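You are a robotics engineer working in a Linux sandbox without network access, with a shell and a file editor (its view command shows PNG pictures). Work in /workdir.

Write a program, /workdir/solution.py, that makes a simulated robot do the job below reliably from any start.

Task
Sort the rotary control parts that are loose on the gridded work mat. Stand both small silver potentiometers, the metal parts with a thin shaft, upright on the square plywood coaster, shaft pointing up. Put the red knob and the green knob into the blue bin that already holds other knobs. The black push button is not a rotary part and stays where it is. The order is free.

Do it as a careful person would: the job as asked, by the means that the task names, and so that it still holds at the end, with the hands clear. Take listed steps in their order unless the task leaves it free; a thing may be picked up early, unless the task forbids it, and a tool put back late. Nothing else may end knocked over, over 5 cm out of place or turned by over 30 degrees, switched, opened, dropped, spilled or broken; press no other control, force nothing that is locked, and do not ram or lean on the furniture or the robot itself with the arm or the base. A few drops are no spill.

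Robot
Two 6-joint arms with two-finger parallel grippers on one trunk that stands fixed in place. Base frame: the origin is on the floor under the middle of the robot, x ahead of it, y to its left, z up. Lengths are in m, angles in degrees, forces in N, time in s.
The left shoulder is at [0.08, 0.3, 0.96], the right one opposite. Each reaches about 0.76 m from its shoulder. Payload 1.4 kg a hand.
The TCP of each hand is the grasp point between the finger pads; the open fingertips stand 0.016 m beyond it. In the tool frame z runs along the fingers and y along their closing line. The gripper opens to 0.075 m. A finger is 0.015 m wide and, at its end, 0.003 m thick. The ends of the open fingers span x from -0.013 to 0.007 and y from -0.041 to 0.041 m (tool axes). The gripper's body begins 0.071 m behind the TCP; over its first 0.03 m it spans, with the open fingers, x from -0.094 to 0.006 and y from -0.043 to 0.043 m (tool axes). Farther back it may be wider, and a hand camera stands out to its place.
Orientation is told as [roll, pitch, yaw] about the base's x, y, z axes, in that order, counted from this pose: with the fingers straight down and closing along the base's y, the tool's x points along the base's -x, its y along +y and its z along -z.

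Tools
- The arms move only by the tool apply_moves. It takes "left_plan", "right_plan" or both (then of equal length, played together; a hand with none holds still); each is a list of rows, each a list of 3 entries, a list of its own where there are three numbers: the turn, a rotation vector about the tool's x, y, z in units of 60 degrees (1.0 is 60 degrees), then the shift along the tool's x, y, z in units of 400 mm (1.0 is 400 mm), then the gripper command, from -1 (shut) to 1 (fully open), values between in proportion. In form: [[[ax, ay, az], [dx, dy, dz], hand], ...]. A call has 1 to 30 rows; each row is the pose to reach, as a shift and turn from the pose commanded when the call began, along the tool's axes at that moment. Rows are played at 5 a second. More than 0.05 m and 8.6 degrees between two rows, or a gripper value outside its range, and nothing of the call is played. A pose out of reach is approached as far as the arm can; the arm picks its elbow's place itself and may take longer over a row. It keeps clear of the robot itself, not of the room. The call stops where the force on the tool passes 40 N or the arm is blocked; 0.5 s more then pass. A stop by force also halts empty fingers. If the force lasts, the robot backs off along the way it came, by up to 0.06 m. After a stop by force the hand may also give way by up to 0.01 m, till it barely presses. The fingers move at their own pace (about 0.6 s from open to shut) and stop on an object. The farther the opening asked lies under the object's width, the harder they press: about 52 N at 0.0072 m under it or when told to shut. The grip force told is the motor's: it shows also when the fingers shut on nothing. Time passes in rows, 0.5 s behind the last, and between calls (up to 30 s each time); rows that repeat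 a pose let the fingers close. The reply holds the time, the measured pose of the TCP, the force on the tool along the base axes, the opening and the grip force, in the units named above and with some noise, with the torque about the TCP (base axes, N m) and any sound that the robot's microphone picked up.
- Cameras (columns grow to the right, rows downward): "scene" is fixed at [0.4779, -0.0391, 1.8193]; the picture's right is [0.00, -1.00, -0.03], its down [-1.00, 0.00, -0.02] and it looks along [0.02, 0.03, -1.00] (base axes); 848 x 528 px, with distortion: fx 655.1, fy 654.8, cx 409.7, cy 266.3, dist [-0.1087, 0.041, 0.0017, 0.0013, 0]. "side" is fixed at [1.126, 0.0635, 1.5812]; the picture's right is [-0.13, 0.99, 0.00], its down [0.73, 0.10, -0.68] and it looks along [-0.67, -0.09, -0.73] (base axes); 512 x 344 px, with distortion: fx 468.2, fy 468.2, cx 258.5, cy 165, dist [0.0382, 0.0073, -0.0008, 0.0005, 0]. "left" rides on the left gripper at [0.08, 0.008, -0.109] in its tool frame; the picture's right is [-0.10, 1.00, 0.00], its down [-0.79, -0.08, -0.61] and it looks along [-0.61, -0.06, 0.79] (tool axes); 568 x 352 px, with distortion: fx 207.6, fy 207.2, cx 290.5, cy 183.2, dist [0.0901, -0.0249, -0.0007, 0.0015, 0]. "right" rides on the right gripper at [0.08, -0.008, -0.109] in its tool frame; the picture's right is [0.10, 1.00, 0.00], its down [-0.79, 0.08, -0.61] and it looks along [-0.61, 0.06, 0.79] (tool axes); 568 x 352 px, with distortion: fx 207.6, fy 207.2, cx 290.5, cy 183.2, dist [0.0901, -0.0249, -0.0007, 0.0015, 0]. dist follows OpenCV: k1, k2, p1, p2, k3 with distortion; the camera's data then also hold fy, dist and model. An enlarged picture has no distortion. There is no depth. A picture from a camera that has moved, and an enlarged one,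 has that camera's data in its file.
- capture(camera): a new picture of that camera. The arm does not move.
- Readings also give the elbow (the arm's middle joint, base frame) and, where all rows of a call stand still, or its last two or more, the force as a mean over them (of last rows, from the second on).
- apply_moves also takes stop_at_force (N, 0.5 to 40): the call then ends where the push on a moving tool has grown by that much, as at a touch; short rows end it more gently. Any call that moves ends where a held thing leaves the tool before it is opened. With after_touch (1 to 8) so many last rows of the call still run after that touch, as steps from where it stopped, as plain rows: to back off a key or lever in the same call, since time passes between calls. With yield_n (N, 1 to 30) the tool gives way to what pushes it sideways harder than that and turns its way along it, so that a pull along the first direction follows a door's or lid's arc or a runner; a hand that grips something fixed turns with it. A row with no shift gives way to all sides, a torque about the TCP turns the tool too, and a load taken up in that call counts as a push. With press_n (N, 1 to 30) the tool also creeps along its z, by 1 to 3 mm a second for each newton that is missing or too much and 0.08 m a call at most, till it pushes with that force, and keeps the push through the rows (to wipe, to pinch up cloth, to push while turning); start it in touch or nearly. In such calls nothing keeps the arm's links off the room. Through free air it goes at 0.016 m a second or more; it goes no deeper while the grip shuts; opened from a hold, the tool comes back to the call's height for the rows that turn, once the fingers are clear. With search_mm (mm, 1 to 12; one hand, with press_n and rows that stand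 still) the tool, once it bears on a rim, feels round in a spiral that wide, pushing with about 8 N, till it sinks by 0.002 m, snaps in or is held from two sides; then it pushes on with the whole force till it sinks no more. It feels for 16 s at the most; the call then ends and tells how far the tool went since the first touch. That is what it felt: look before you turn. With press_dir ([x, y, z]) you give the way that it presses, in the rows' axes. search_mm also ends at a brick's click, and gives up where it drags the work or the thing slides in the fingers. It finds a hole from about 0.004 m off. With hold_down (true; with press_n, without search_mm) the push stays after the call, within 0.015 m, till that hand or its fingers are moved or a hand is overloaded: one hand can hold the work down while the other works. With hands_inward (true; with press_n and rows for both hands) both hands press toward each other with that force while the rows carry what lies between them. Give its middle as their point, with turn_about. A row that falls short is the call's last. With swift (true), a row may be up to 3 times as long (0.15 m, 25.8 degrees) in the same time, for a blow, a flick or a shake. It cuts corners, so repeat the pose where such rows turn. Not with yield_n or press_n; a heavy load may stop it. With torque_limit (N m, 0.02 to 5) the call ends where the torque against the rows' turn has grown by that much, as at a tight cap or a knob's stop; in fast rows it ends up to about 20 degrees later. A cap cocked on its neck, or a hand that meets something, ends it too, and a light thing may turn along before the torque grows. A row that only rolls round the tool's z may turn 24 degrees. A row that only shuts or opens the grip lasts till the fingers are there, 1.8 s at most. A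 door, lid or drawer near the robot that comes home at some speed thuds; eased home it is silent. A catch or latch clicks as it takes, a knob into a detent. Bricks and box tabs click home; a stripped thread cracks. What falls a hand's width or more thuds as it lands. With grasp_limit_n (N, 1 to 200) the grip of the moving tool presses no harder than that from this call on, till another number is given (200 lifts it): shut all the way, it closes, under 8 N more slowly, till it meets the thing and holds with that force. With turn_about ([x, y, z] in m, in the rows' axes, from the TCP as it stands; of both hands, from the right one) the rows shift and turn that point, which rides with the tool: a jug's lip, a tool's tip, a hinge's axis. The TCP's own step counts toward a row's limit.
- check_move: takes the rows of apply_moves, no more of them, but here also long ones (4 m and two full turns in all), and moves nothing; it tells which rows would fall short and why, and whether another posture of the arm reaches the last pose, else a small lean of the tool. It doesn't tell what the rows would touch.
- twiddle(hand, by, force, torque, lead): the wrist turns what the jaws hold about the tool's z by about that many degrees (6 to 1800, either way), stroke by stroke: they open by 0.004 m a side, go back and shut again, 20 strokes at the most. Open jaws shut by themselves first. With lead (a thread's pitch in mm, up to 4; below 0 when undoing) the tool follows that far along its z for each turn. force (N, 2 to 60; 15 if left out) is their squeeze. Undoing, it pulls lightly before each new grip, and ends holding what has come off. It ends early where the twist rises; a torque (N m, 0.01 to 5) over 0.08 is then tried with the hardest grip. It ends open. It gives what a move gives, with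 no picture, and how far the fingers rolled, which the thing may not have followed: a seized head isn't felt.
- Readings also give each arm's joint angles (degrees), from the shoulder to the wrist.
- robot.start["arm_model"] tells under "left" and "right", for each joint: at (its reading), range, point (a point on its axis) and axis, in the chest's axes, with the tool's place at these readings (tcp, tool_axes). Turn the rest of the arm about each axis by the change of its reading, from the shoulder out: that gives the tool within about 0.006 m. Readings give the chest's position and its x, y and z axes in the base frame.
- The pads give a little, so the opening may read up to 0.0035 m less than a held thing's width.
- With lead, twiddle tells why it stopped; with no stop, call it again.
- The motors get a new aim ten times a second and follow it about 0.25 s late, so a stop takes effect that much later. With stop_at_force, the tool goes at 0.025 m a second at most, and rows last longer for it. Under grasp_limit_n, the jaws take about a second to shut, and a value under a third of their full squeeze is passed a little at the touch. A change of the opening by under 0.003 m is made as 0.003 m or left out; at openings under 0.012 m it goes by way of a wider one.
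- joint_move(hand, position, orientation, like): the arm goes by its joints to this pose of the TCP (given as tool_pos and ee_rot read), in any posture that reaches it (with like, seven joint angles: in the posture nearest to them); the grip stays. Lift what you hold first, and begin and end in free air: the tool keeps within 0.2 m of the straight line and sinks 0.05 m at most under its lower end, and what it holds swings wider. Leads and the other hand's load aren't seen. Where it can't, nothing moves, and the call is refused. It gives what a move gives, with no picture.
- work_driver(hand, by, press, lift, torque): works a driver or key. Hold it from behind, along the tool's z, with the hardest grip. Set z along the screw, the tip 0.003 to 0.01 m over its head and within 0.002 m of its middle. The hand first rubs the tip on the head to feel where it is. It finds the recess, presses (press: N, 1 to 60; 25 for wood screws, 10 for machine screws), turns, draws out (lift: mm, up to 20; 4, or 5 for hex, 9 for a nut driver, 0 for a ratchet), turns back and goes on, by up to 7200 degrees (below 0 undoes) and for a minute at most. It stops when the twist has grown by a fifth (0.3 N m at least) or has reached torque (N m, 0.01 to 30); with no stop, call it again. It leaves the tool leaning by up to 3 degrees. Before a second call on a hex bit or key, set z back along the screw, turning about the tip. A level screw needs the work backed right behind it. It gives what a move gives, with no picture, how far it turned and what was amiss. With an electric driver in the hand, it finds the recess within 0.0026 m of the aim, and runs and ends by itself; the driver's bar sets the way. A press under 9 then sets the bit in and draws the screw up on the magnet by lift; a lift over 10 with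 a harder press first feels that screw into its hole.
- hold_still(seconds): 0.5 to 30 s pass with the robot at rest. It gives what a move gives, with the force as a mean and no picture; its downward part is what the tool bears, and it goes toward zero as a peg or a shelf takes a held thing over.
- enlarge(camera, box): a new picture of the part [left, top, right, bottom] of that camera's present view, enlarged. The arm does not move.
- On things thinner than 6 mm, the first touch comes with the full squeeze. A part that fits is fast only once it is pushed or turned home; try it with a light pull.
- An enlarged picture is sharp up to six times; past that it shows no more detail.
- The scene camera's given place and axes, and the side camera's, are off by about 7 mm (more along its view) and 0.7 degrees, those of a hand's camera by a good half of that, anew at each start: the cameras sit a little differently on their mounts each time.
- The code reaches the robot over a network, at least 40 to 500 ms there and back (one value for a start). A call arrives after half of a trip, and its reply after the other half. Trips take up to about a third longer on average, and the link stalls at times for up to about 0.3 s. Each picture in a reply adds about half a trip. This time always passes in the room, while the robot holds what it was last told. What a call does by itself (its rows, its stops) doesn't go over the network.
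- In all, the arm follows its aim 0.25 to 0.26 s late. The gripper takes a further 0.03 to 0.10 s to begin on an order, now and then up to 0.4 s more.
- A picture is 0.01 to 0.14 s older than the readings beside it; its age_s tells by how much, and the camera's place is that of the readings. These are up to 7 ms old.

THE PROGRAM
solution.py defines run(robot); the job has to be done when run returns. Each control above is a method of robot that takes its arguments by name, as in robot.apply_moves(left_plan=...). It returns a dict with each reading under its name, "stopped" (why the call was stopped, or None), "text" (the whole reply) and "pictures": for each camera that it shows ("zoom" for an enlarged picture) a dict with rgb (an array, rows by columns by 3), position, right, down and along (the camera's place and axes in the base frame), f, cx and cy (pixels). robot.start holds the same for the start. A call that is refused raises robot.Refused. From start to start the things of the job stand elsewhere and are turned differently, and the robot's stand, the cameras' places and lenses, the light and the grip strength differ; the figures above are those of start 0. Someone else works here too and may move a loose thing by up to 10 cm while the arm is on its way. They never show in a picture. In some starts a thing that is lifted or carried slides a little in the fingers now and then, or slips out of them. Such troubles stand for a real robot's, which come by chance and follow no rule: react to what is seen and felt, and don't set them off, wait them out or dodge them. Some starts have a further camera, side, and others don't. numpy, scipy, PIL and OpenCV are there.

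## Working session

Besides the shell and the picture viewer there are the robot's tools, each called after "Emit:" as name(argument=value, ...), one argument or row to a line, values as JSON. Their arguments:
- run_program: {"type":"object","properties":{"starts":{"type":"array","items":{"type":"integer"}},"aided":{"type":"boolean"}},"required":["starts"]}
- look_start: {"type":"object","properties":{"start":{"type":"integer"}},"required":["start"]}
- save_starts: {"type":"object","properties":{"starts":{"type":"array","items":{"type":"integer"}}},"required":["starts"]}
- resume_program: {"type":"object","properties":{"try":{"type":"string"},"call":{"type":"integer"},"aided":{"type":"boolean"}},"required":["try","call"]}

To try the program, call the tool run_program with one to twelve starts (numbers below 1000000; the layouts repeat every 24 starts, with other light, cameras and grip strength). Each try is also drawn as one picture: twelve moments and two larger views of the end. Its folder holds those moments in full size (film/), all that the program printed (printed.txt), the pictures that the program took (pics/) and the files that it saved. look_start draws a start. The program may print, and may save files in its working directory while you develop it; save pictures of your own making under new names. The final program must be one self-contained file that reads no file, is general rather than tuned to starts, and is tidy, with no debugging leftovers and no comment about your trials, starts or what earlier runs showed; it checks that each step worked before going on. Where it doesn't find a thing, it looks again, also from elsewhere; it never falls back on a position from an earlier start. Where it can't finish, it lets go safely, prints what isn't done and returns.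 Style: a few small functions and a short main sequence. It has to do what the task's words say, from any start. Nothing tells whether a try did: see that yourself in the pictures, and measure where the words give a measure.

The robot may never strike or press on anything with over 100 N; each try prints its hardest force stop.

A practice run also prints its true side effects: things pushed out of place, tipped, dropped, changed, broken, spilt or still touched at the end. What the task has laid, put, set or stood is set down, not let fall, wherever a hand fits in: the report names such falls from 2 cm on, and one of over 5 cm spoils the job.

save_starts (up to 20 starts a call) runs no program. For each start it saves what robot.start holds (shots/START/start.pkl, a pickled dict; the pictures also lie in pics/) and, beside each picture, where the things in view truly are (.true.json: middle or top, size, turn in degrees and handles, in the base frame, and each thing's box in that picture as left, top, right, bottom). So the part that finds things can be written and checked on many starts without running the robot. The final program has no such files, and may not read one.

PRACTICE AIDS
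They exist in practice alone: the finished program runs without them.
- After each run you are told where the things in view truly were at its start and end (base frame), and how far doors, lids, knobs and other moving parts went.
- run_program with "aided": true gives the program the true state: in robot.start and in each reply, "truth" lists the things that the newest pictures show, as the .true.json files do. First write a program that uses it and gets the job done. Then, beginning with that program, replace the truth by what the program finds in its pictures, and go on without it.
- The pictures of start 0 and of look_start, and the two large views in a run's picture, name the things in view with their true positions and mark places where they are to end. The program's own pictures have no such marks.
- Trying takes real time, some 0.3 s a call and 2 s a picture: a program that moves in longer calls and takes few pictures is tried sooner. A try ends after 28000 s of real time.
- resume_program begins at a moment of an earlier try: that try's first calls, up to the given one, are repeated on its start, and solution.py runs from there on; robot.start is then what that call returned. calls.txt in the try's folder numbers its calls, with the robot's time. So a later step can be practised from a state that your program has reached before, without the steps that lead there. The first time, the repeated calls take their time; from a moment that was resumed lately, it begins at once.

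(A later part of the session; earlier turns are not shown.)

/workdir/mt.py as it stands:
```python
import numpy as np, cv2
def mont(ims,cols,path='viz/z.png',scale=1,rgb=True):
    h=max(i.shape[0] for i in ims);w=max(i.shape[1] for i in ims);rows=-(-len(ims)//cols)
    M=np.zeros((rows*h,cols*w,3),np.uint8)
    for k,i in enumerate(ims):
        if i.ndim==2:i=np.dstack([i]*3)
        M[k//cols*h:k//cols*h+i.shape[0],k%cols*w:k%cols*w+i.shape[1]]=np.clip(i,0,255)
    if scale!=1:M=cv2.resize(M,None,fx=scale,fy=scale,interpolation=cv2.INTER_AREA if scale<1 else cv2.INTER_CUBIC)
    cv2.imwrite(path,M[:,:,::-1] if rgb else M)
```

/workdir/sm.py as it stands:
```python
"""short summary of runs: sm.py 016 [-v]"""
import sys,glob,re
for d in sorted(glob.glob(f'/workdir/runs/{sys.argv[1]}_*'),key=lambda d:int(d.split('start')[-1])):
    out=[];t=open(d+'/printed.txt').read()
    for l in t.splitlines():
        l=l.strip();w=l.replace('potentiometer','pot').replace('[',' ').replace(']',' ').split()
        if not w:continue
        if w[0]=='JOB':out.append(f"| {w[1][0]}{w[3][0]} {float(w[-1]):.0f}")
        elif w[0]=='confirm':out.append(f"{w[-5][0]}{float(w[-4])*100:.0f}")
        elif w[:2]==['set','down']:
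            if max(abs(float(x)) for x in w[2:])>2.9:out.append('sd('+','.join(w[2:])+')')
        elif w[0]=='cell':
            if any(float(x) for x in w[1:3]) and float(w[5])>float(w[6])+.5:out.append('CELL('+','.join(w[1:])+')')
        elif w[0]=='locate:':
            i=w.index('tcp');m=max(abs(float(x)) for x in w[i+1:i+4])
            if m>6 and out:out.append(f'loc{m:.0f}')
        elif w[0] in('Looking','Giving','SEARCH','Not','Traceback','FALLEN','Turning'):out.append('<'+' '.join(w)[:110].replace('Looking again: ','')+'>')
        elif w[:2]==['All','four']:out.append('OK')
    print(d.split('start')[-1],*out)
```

```bash
cd /workdir; python sm.py 023 | cut -c1-700; grep -h "mat edges" runs/023_*/printed.txt | sed 's/  */ /g'; head -16 runs/023_start251/printed.txt | sed 's/  */ /g' | cut -c1-160 | tail -11
```

```text
240 | lp 1 p42 c62 | lp 3 loc8 p42 loc8 c61 | rk 5 k55 b54 | rk 4 k54 b38 OK
243 | lp 1 p37 c66 | lp 2 p32 c65 | rk 5 k50 b49 | rk 4 k57 b47 OK
244 | lp 2 p30 c58 | lp 2 p26 c55 | rk 6 k52 b48 | rk 5 k59 b46 OK
245 <SEARCH for 'bin'> | lp 1 p31 c55 sd(3.8,1.2,0.3) <SEARCH for 'bin'> <SEARCH for 'bin'> <SEARCH for 'bin'> <SEARCH for 'bin'> <SEARCH for 'bin'> <SEARCH for 'bin'> | lp 1 p32 c53 <SEARCH for 'bin'> <SEARCH for 'bin'> <SEARCH for 'bin'> | lk 22 k11 <the green knob is not where it should be.> <SEARCH for 'bin'> <SEARCH for 'bin'> <SEARCH for 'bin'> <SEARCH for 'bin'> <SEARCH for 'bin'> <SEARCH for 'bin'> <Not in place: red knob, green knob>
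246 | lp 1 p43 c64 | lp 2 p40 c65 | rk 4 k49 b53 | rk 2 k55 loc8 b42 OK
250 | lp 2 p28 c63 | lp 3 p31 loc6 c60 | rk 16 k52 b35 | lk 20 loc6 k58 | rk 13 k56 b40 OK
251 <the things are not clear in the picture.> loc11 loc9 <SEARCH for 'button'> <SEARCH for 'button'> <SEARCH for 'button'> <SEARCH for 'button'> <SEARCH for 'button'> <SEARCH for 'button'> <Traceback (most recent call last):>
252 | lp 2 p37 c59 | lp 2 p36 c52 sd(3.4,1.,2.4) | rk 6 k50 b45 | rk 5 k54 b34 OK
258 | lp 1 p34 c57 sd(4.1,-2.3,1.7) | lp 1 p37 c66 sd(3.4,-0.6,2.4) | rk 5 k50 b51 | rk 6 k51 b43 OK
260 | lp 2 p34 c54 | lp 2 p35 c56 | rk 4 k54 b55 | rk 4 k61 b43 sd(3.1,0.5,2.7) OK
262 | lp 1 p35 c61 | lp 2 p29 c68 | rk 5 k54 b51 | lk 8 k59 | rk 4 k56 b44 OK
263 | rk 4 k53 b48 | rk 5 k64 b29 | lp 6 p28 loc6 c54 | lp 4 p31 c50 OK
mat edges [ 0.508 -0.5389 0.9382 0.532 ] crossing [0.7549 0.1725]
mat edges [ 0.504 -0.3987 0.9511 0.4902] crossing [ 0.5044 -0.2604]
mat edges [ 0.5 -0.4836 0.9623 0.613 ] crossing [0.2773 0.1253]
mat edges [ 0.51 -0.2904 0.9504 0.5914] crossing [ 0.1869 -0.0271]
mat edges [ 0.486 -0.3958 0.9249 0.5831] crossing [ 0.4598 -0.2711]
mat edges [ 0.496 -0.3766 0.9366 0.6014] crossing [0.844 0.0581]
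mat edges [ 0.698 -0.5656 0.9371 0.2453] crossing [0.5612 0.0584]
mat edges [ 0.502 -0.5138 0.9458 0.5929] crossing [0.7996 0.1471]
mat edges [ 0.5 -0.5569 0.9571 0.5871] crossing [0.2763 0.1263]
mat edges [ 0.502 -0.601 0.9456 0.5381] crossing [0.4266 0.028 ]
mat edges [ 0.472 -0.4542 0.9416 0.6084] crossing [ 0.2489 -0.0185]
mat edges [ 0.5 -0.5704 0.9466 0.5677] crossing [0.3517 0.061 ]
mat edges [ 0.698 -0.5656 0.9371 0.2453] crossing [0.5612 0.0584]
 bin [ 0.7164 -0.248 0.813 ] -0.0 1.6 0.7
 coaster [0.7167 0.0479 0.813 ] 11 0.84 0.72
 red [ 0.5728 -0.1407 0.813 ] 0.94 0.55
 green [ 0.5568 -0.3394 0.813 ] 0.95 0.52
 pots []
 fallen [0.9451 0.6406 0.813 ] 0 0.0
 fallen [0.9451 0.6406 0.813 ] 0 0.0
 button [ 0.7593 -0.0039 0.813 ] [0.34, 0.23]
 route cost 0.4276 via [0.2999 0.38 0.9415] [0.5744 0.2218 0.945 ]
 move 38 to [0.5744 0.2218 0.945 ] err [0.3 0.6 0.1] bend 49 F [-2.4, 1.0, -1.1] w 0.0751 t 34.9
```

```bash
cd /workdir && grep -E "JOB|Looking|SEARCH|   bin |red \[|green \[|knob cost|confirm" runs/023_start245/printed.txt | sed 's/  */ /g' | cut -c1-130 | sed -n '1,60p'; python - <<'E'
import cv2,numpy as np
from mt import mont
mont([cv2.imread(f'runs/023_start{s}/pics/000_scene.png') for s in (245,251)],2,rgb=False,scale=.9)
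E
```

```text
 bin [0.7339 0.0395 0.813 ] -0.7 26.2 0.55
 red [0.6929 0.1346 0.813 ] 0.62 0.56
 green [0.5642 0.019 0.813 ] 0.92 0.5
 bin [0.7281 0.0317 0.813 ] -5.9 24.9 0.28
 red [0.6932 0.135 0.813 ] 0.63 0.56
 green [0.5645 0.0196 0.813 ] 0.92 0.5
SEARCH for ['bin']
 bin [0.7153 0.0389 0.813 ] -0.1 6.2 0.42
 red [0.692 0.1341 0.813 ] 0.71 0.44
 green [0.5651 0.0193 0.813 ] 0.78 0.51
 left red knob cost 5.3815 26.2349 (-54, 52) (-6, 56) [-0.001 0. 0.01 ]
 right red knob cost inf inf (-60, 0) (-60, 0) [-0.001 -0.022 0.003]
 left green knob cost 0.615 18.3425 (-30, 48) (-18, 58) [-0.001 -0.022 0.017]
 right green knob cost 0.642 29.4538 (36, 48) (0, 58) [-0.053 -0.0179 0.029 ]
JOB left first potentiometer [0.5698 0.3976 0.813 ] -> [0.6822 0.2592 0.818 ] 1.2523
 confirm first potentiometer 0.31 [0.3 0.5 0. ]
 confirm coaster 0.55 [ 4.3 -2. 0. ]
 bin [0.7305 0.0386 0.813 ] -2.7 25.0 0.39
 red [0.6925 0.1343 0.813 ] 0.64 0.56
 green [0.5645 0.0196 0.813 ] 0.92 0.5
SEARCH for ['bin']
 bin [0.7153 0.0393 0.813 ] -0.5 10.9 0.32
 red [0.6918 0.1344 0.813 ] 0.7 0.43
 green [0.5648 0.0193 0.813 ] 0.79 0.52
SEARCH for ['bin']
 bin [0.7159 0.0413 0.813 ] -0.5 15.5 0.3
 red [0.9239 0.5756 0.813 ] 0.0 0.07
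 green [0.5645 0.0191 0.813 ] 0.74 0.49
SEARCH for ['bin']
 bin [0.7166 0.0375 0.813 ] -1.5 10.9 0.36
 red [0.6901 0.1342 0.813 ] 0.77 0.38
 green [0.5652 0.0193 0.813 ] 0.83 0.48
SEARCH for ['bin']
 bin [0.7169 0.0416 0.813 ] -0.1 65.0 0.36
 red [0.6866 0.0125 0.813 ] 0.14 0.21
 green [0.5652 0.0194 0.813 ] 0.77 0.49
SEARCH for ['bin']
 bin [0.7165 0.0378 0.813 ] -0.2 12.1 0.41
 red [0.6907 0.1355 0.813 ] 0.67 0.37
 green [0.562 0.0272 0.813 ] 0.85 0.34
SEARCH for ['bin']
 bin [0.7379 0.0146 0.813 ] -17.6 111.6 0.09
 red [0.9145 0.5649 0.813 ] 0.0 0.0
 green [0.9145 0.5649 0.813 ] 0.0 0.0
JOB left first potentiometer [0.5246 0.3014 0.813 ] -> [0.7243 0.2648 0.818 ] 1.4945
 confirm first potentiometer 0.32 [1. 0.6 0. ]
 confirm coaster 0.53 [4. 0. 0.]
 bin [0.7311 0.0378 0.813 ] -3.1 25.0 0.39
 red [0.6932 0.135 0.813 ] 0.64 0.56
 green [0.5645 0.0196 0.813 ] 0.92 0.49
SEARCH for ['bin']
 bin [0.7167 0.0383 0.813 ] -0.6 6.0 0.31
 red [0.6917 0.1341 0.813 ] 0.7 0.4
 green [0.5648 0.0194 0.813 ] 0.79 0.51
SEARCH for ['bin']
 bin [0.7157 0.0408 0.813 ] -0.8 15.9 0.3
 red [0.9198 0.5773 0.813 ] 0.0 0.06
 green [0.5645 0.019 0.813 ] 0.74 0.49
SEARCH for ['bin']
 bin [0.7186 0.0372 0.813 ] -1.1 7.3 0.36
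```

View /workdir/viz/z.png

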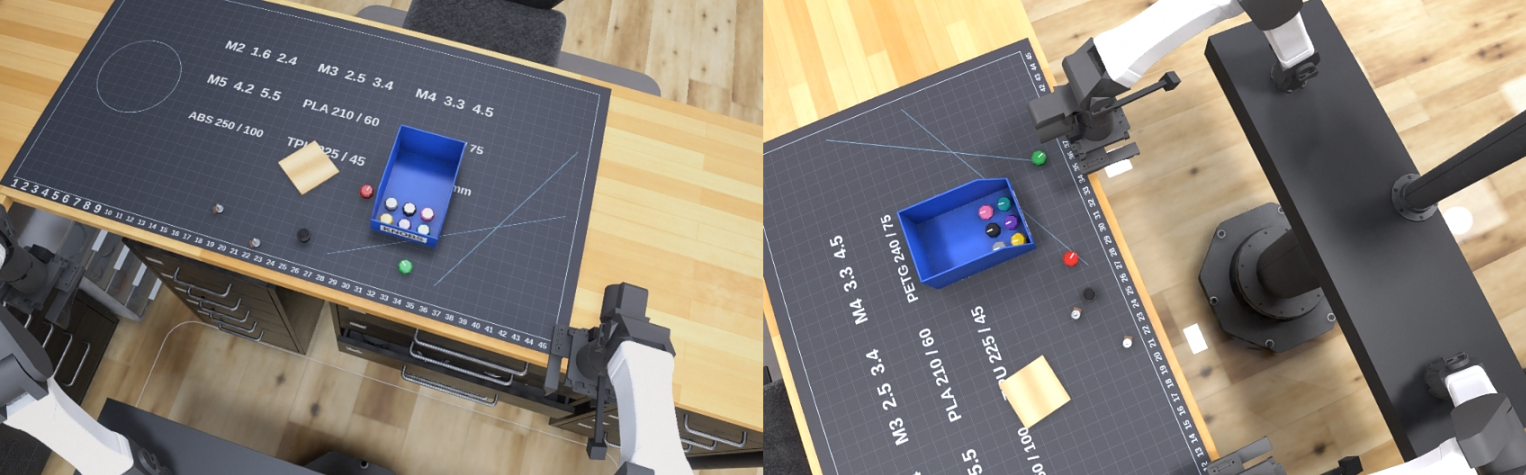

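```bash
cd /workdir && sed -n 1,330p src.py
```

```text
"""Stand the potentiometers on the coaster and put the red and the green knob into the bin.

The mat's grid is the common ruler: the scene camera places the things on it, and each hand
camera tells where on it the hand truly is. Lengths are in m, joint angles in rad, yaw and tilt in degrees.
"""
from collections import namedtuple
from contextlib import suppress
from itertools import product
import pickle  # DEV

import cv2
import numpy as np
from scipy import ndimage as ndi
from scipy.optimize import least_squares
from scipy.spatial.transform import Rotation as Rot
np.set_printoptions(suppress=True, linewidth=200, legacy='1.25')  # DEV
LOG = lambda *a: print(*[np.round(x, 4) if isinstance(x, (float, np.ndarray, np.floating)) else x for x in a])  # DEV

MAT = 0.813                                       # height of the mat's top
PITCH = np.array([0.0248, 0.0249])                # its grid, along x and y
AREA = np.array([[0.40, -0.60], [0.95, 0.62]])    # the part of the bench that is searched
PIXEL = 0.0007                                    # of the top views
UP = np.array([0.0, 0.0, 1.0])
COASTER_TOP, BIN_FLOOR, KNOB_HEIGHT = 0.005, 0.003, 0.012
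BIN_STOCK = -0.02                                 # the bin's own knobs lie in front of this x, from its middle

POTS, KNOBS = ('first potentiometer', 'second potentiometer'), ('red knob', 'green knob')
NAMES = POTS + KNOBS + ('button', 'coaster', 'bin')
TARGETS = {'pot': 'coaster', 'fallen': 'coaster', 'knob': 'bin'}

Thing = namedtuple('Thing', 'name kind pos yaw')  # pos is the middle of its base


class Trouble(Exception):
    """A step did not work out, so the mat has to be looked at anew."""


# Shapes

def ring(radius, height):
    angles = np.arange(24) * np.pi / 12
    return np.c_[radius * np.cos(angles), radius * np.sin(angles), np.full(24, height)]


def slab(profile, half_width):
    return np.array([(x, y, z) for x, z in profile for y in (-half_width, half_width)])


def spin(yaw):
    return Rot.from_euler('z', yaw, degrees=True).as_matrix()


SHAPES = {
    'pot': [np.r_[ring(0.0085, 0), ring(0.0085, 0.007)], ring(0.0085, 0.007),
            np.r_[ring(0.003, 0.007), ring(0.003, 0.022)]],
    'knob': [np.r_[ring(0.0135, 0), ring(0.0135, 0.006), ring(0.0105, 0.012)]],
    'button': [ring(0.0135, 0.016), ring(0.0105, 0.02)],
    'coaster': [slab([(-0.045, 0), (-0.045, 0.005), (0.045, 0.005), (0.045, 0)], 0.045)],
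    'bin': [slab([(-0.095, 0), (-0.095, 0.042), (-0.05, 0.09), (0.095, 0.09), (0.095, 0)], 0.065)],
}
SHAPES['fallen'] = [part[:, ::-1] + [-0.0035, 0, 0.0085] for part in SHAPES['pot']]   # on its side, shaft along x
FINGER_EDGE = np.array([(3.9, 15.7, -30), (3.9, 7.7, -10.7), (3.9, 2.9, 15.7), (3.9, 1.9, 17.2),
                        (2.4, 0, 17.2), (-18.1, 0, 5), (-27, 0, -10)]) / 1000   # as the hand's camera sees it


# Pictures

class View:
    """A picture with the pose and the lens of its camera."""

    def __init__(self, pic):
        self.rgb = np.asarray(pic['rgb'], np.float32)
        self.pos = np.array(pic['position'], float)
        self.axes = np.array([pic['right'], pic['down'], pic['along']], float)
        self.focal = np.array([pic['f'], pic.get('fy', pic['f'])], float)
        self.centre = np.array([pic['cx'], pic['cy']], float)
        if 'dist' in pic:
            lens = np.r_[np.c_[np.diag(self.focal), self.centre], [UP]]
            self.rgb = cv2.undistort(self.rgb, lens, np.array(pic['dist'], float))

    def moved(self, turn, shift):
        self.axes, self.pos = self.axes @ turn.T, self.pos + shift
        return self

    def project(self, points):
        local = (points - self.pos) @ self.axes.T
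        return local[..., :2] / np.maximum(local[..., 2:], 1e-3) * self.focal + self.centre

    def inset(self, uv):
        return np.minimum(uv, np.array(self.rgb.shape[1::-1]) - 1 - uv).min(-1)

    def pixels(self):
        return np.dstack(np.indices(self.rgb.shape[:2])[::-1])

    def rays(self, uv):
        return (np.asarray(uv) - self.centre) / self.focal @ self.axes[:2] + self.axes[2]

    def on_mat(self, uv, height=0.0):
        """The places on the mat under the points that these pixels show at that height."""
        rays = self.rays(uv)
        return self.pos + rays * (self.pos[2] - MAT - height) / np.maximum(-rays[..., 2:], 1e-6) - height * UP


def sample(image, uv):
    return cv2.remap(image, uv.astype(np.float32), None, cv2.INTER_LINEAR)


def top_view(views):
    """Join pictures of one camera into one that looks straight down on the bench."""
    pos = views[0].pos
    shape = ((AREA[1] - AREA[0]) / PIXEL).astype(int)
    cy, cx = (AREA[1] - pos[:2]) / PIXEL
    top = View(dict(rgb=np.zeros((*shape, 3)), position=pos, right=[0, -1, 0], down=[-1, 0, 0], along=-UP,
                    f=(pos[2] - MAT) / PIXEL, cx=cx, cy=cy))
    points, best = top.on_mat(top.pixels()), np.zeros(shape)
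    for view in views:
        uv = view.project(points)
        inset = view.inset(uv)
        top.rgb[inset > best] = sample(view.rgb, uv)[inset > best]
        best = np.maximum(best, inset)
    return top


def line_points(view, turns=24):
    """Points on thin, faint, grey lines: their pixels, directions and strengths."""
    grey = np.log(view.rgb.mean(2) + 10)
    y, x = np.mgrid[-12:13, -12:13]
    bank = []
    for a in np.arange(turns) * np.pi / turns:
        across, along = (x * np.cos(a) + y * np.sin(a)) / 1.3, (y * np.cos(a) - x * np.sin(a)) / 5
        bell = np.exp(-(across ** 2 + along ** 2) / 2)
        kernel = bell * (np.average(across ** 2, weights=bell) - across ** 2)
        bank.append(cv2.filter2D(grey, -1, (2 * kernel / np.abs(kernel).sum()).astype(np.float32)))
    bank = np.array(bank)
    strength, smooth = bank.max(0), cv2.GaussianBlur(view.rgb, (0, 0), 1.5)
    other = (ndi.gaussian_gradient_magnitude(grey, 1.2) > 0.045) | (smooth.min(2) < 0.5 * smooth.max(2))
    v, u = np.nonzero(~ndi.maximum_filter(other, 9, mode='constant', cval=True) & (strength > 0.01))
    i, peak = bank[:, v, u].argmax(0), strength[v, u]

    def vertex(before, after):
        return 0.5 * (before - after) / (before + after - 2 * peak - 1e-9)

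    angle = (i + vertex(bank[i - 1, v, u], bank[(i + 1) % turns, v, u])) * np.pi / turns
    du, dv = np.cos(angle), np.sin(angle)
    before, after = [ndi.map_coordinates(strength, [v + s * dv, u + s * du], order=1) for s in (-1, 1)]
    crest, offset = (peak > before) & (peak >= after), vertex(before, after)
    return np.c_[u + offset * du, v + offset * dv][crest], np.c_[-dv, du][crest], peak[crest]


def square_up(view, uv, along):
    """The turn of the camera that lays the lines along x and y; the rays to them, and the axis that each crosses."""
    rays = view.rays(uv)
    planes = np.cross(rays, view.rays(uv + along))
    rays, planes = [a / np.linalg.norm(a, axis=1, keepdims=True) for a in (rays, planes)]

    def slant(turn):
        axes = Rot.from_rotvec(turn).as_matrix()[:2].T
        return np.abs(planes @ axes) / np.sqrt(1 - (rays @ axes) ** 2)

    turn = np.zeros(3)
    for scale in (0.15, 0.08, 0.04, 0.03):
        turn = least_squares(lambda t: np.r_[slant(t).min(1) / scale, t / 0.1], turn, loss='arctan', max_nfev=10).x
    straight = slant(turn).min(1) < 0.09
    return turn, rays[straight], slant(turn).argmax(1)[straight]


def fit_grid(view, usable):
    """The camera's turn from its stated pose, and its place: x and y from a crossing of the grid, and z."""
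    uv, along, strength = line_points(view)
    keep = np.flatnonzero(usable(view.on_mat(uv)))
    if len(keep) < 300:
        raise Trouble('too little of the grid is in view')
    keep = keep[strength[keep] >= np.median(strength[keep])][::1 + len(keep) // 8000]
    turn, rays, axis = square_up(view, uv[keep], along[keep])

    def cells(turn, height):
        turned = Rot.from_rotvec(turn).apply(rays)
        return turned[np.arange(len(axis)), axis] / -turned[:, 2] * height / PITCH[axis]

    heights, trials = view.pos[2] - MAT + np.arange(-0.025, 0.025, 0.0005), []
    heights = heights[heights > 0.7 * heights.mean()]
    for tip in np.mgrid[-1:2, -1:2, 0:1].reshape(3, -1).T * 0.014:
        beat = np.exp(2j * np.pi * cells(turn + tip, heights[:, None])) @ np.eye(2)[axis]
        i = np.abs(beat).sum(1).argmax()
        trials.append((np.abs(beat[i]).sum(), *(turn + tip), *(-np.angle(beat[i]) / (2 * np.pi)), heights[i]))
    pose = np.array(max(trials)[1:])
    pixels = view.focal[0] * PITCH[axis] * -rays[:, 2] / np.hypot(pose[5], cells(pose[:3], pose[5]) * PITCH[axis])

    def miss(pose):
        return ((cells(pose[:3], pose[5]) + pose[3 + axis] + 0.5) % 1 - 0.5) * pixels

    for scale in (3, 1.5, 0.8):
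        pose = least_squares(miss, pose, loss='arctan', f_scale=scale, x_scale=[1, 1, 1, 4, 4, 0.1], max_nfev=15).x
    on_line = np.abs(miss(pose)) < 0.8
    LOG('    grid', np.bincount(axis[on_line], minlength=2), round(on_line.mean(), 2), 'turn', np.degrees(pose[:3]).round(2), 'h', pose[5])  # DEV
    if on_line.mean() < 0.5 or np.bincount(axis[on_line], minlength=2).min() < 50:
        raise Trouble('the grid is not clear')
    return Rot.from_rotvec(pose[:3]).as_matrix(), np.r_[pose[3:5] * PITCH, pose[5] + MAT]


def best_shift(view, points, tangents, shifts, gap):
    """The shift that lays an outline best along edges of the picture, and how well, up to 1."""
    along = view.project(points + 0.01 * tangents) - view.project(points)
    along *= gap / (np.linalg.norm(along, axis=1, keepdims=True) + 1e-12)
    uv = view.project(points + shifts[:, None])
    steps = [np.log((sample(view.rgb, uv + way) + 15) / (sample(view.rgb, uv - way) + 15))
             for way in (along[:, ::-1] * [1, -1], along)]
    across, lengthwise = np.linalg.norm(steps, axis=-1)
    scores = ((across - lengthwise) / (across + lengthwise + 0.15)).mean(-1)
    return shifts[scores.argmax()], scores.max()


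def trace(view, corners):
    """Points at even steps along a line through corners, and its direction at each."""
    run = np.r_[0, np.linalg.norm(np.diff(view.project(corners), axis=0), axis=1).cumsum()]
    steps = np.linspace(0, run[-1], int(np.clip(run[-1] / 1.5, 8, 100)), endpoint=False)
    i, part = np.divmod(np.interp(steps, run, np.arange(len(run))), 1)
    tangents = np.diff(corners, axis=0)[i.astype(int)]
    return corners[i.astype(int)] + part[:, None] * tangents, tangents


def silhouette(view, thing):
    traces = []
    for part in SHAPES[thing.kind]:
        part = part @ spin(thing.yaw).T + thing.pos
        hull = cv2.convexHull(view.project(part).astype(np.float32), returnPoints=False)[:, 0]
        traces.append(trace(view, part[np.r_[hull, hull[0]]]))
    return [np.vstack(a) for a in zip(*traces)]


def match(view, thing, span, turn=0):
    """The thing moved to where its silhouette fits the picture best, and how well it fits."""
    square = np.mgrid[-10:11, -10:11, 0:1].reshape(3, -1).T / 10
    for span, turn, gap in ((span, turn, 1.2 + 80 * span), (span / 4, turn / 10, 1.2)):
        turned = [thing._replace(yaw=thing.yaw + a) for a in np.unique(np.linspace(-turn, turn, 21))]
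        shift, score, thing = max(((*best_shift(view, *silhouette(view, t), span * square, gap), t) for t in turned),
                                  key=lambda trial: trial[1])
        thing = thing._replace(pos=thing.pos + shift)
    return thing, score


def scan(whole, zoom):
    """A sharp top view of the bench, joined from enlarged parts of a camera's whole view."""
    size = np.array(whole.rgb.shape[1::-1])
    places = whole.project(np.mgrid[0.47:0.86:0.02, -0.45:0.53:0.02, MAT:1].reshape(3, -1).T)
    tiles = np.unique(places[whole.inset(places) > 0] * 3 // size, axis=0)
    return top_view([zoom(np.r_[tile * 0.31 * size, (tile * 0.31 + 0.38) * size].astype(int).tolist()) for tile in tiles])


def colours(top):
    """Masks of the colours that matter, judged against the mat's own."""
    small = cv2.resize(top.rgb, None, fx=1 / 8, fy=1 / 8, interpolation=cv2.INTER_AREA)
    mat = np.median(small[small.min(2) > 0], axis=0)
    rgb = cv2.GaussianBlur(top.rgb, (0, 0), 0.8) / mat + 0.1
    r, g, b = rgb.transpose(2, 0, 1)
    glare = ndi.maximum_filter(top.rgb.min(2) > 215, 3)
    light, grey = rgb.mean(2), (rgb.max(2) < 1.2 * rgb.min(2)) | glare
    local = light / cv2.resize(ndi.median_filter(small.mean(2) / mat.mean() + 0.1, 11), light.shape[::-1])
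    return dict(mat=grey & (light > 0.6) & (light < 1.8), wood=(light > 1.6) & (r > b),
                blue=b > 1.4 * np.maximum(r, g), red=r > 1.7 * np.maximum(g, b), green=g > 1.35 * np.maximum(r, b),
                silver=4 * (ndi.minimum_filter(np.maximum(local, light), 3) - 1.05) * grey,
                brown=(r > 1.15 * b) & (r > 1.08 * g) & (r < 1.6 * g) & ~glare,
                busy=ndi.gaussian_gradient_magnitude(np.log(light), 1) > 0.025)


class Mat:
    """The mat as the scene camera shows it: its edges and a crossing of its grid."""

    def __init__(self, robot):
        self.robot, self.turn, self.shift = robot, np.eye(3), np.zeros(3)
        self.first = top = self.look()
        plain = ndi.uniform_filter(colours(top)['mat'].astype(np.float32), 21) > 0.5
        labels, _ = ndi.label(plain)
        pixels = np.argwhere(labels == np.bincount(labels[plain]).argmax())[::10, ::-1]
        self.edges = np.percentile(top.on_mat(pixels)[:, :2], [1, 99], axis=0)
        self.turn, place = fit_grid(top, self.covers)
        self.crossing, self.shift[2] = top.pos[:2] - place[:2], place[2] - top.pos[2]
        self.edges = np.percentile(top.moved(self.turn, self.shift).on_mat(pixels)[:, :2], [1, 99], axis=0)
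        self.edges[0, 0] = self.front(top)
        LOG('mat edges', self.edges.ravel(), 'crossing', self.crossing)  # DEV

    def front(self, top):
        """The x at which the grid begins; the furniture in front of the mat may have the mat's own colour."""
        points = np.moveaxis(np.mgrid[AREA[0, 0]:0.7:0.002, -0.3:0.45:PITCH[1], MAT:1][..., 0], 0, -1)
        points[..., 1] += (self.crossing[1] + 0.3) % PITCH[1]
        left, line, right = [sample(top.rgb, top.project(points + [0, y, 0])).mean(2) for y in (0.0025, 0, -0.0025)]
        contrast = ndi.median_filter(np.median(line - (left + right) / 2, axis=1), 7)
        return points[contrast < 0.4 * np.median(contrast[-50:]), 0, 0].max(initial=AREA[0, 0])

    def zoom(self, box):
        return View(self.robot.enlarge(camera='scene', box=box)['pictures']['zoom']).moved(self.turn, self.shift)

    def look(self):
        return scan(View(self.robot.start['pictures']['scene']), self.zoom)

    def changes(self, top):
        """A mask of where a top view differs from the first one; empty if it is another camera's."""
        before = sample(self.first.rgb, self.first.project(top.on_mat(top.pixels())))
        ratio = cv2.GaussianBlur(top.rgb + 15, (0, 0), 1.5) / cv2.GaussianBlur(before + 15, (0, 0), 1.5)
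        return ndi.maximum_filter(np.abs(np.log(ratio)).max(2) > 0.2, 7) & np.allclose(top.pos, self.first.pos)

    def covers(self, points, margin=0.0):
        return ((points[..., :2] > self.edges[0] + margin) & (points[..., :2] < self.edges[1] - margin)).all(-1)


# Finding the things

def spots(top, mask, inner, outer, height, count=1):
    """The places where a disc lies on the mask and a ring round it does not, best first, each with its score."""
    n = int(1.2 * outer / PIXEL)
    r = np.hypot(*np.mgrid[-n:n + 1, -n:n + 1]) * PIXEL
    disc, band = r < inner, (r > outer) & (r < 1.2 * outer)
    scores = cv2.filter2D(np.clip(mask, 0, 1).astype(np.float32), -1, disc / disc.sum() - band / band.sum())
    for _ in range(count):
        _, score, _, uv = cv2.minMaxLoc(scores)
        cv2.circle(scores, uv, int(2 * inner / PIXEL), 0, -1)
        yield top.on_mat(uv, height), score


def within(thing, points, margin=0.0):
    """Whether points lie over the footprint of a thing, at least that far from its edges."""
    half = np.abs(SHAPES[thing.kind][0][:, :2]).max(0)
    return (np.abs((points - thing.pos) @ spin(thing.yaw))[..., :2] < half - margin).all(-1)


def grounded(top, pos, height, things):
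    """Where a thing stands that seems to be at pos on the mat, given that it may be on the coaster or in the bin."""
    base = COASTER_TOP * ('coaster' in things and within(things['coaster'], pos))
    if 'bin' in things and within(things['bin'], pos):
        base = BIN_FLOOR + KNOB_HEIGHT * (pos[0] < things['bin'].pos[0] + BIN_STOCK + 0.005)
```

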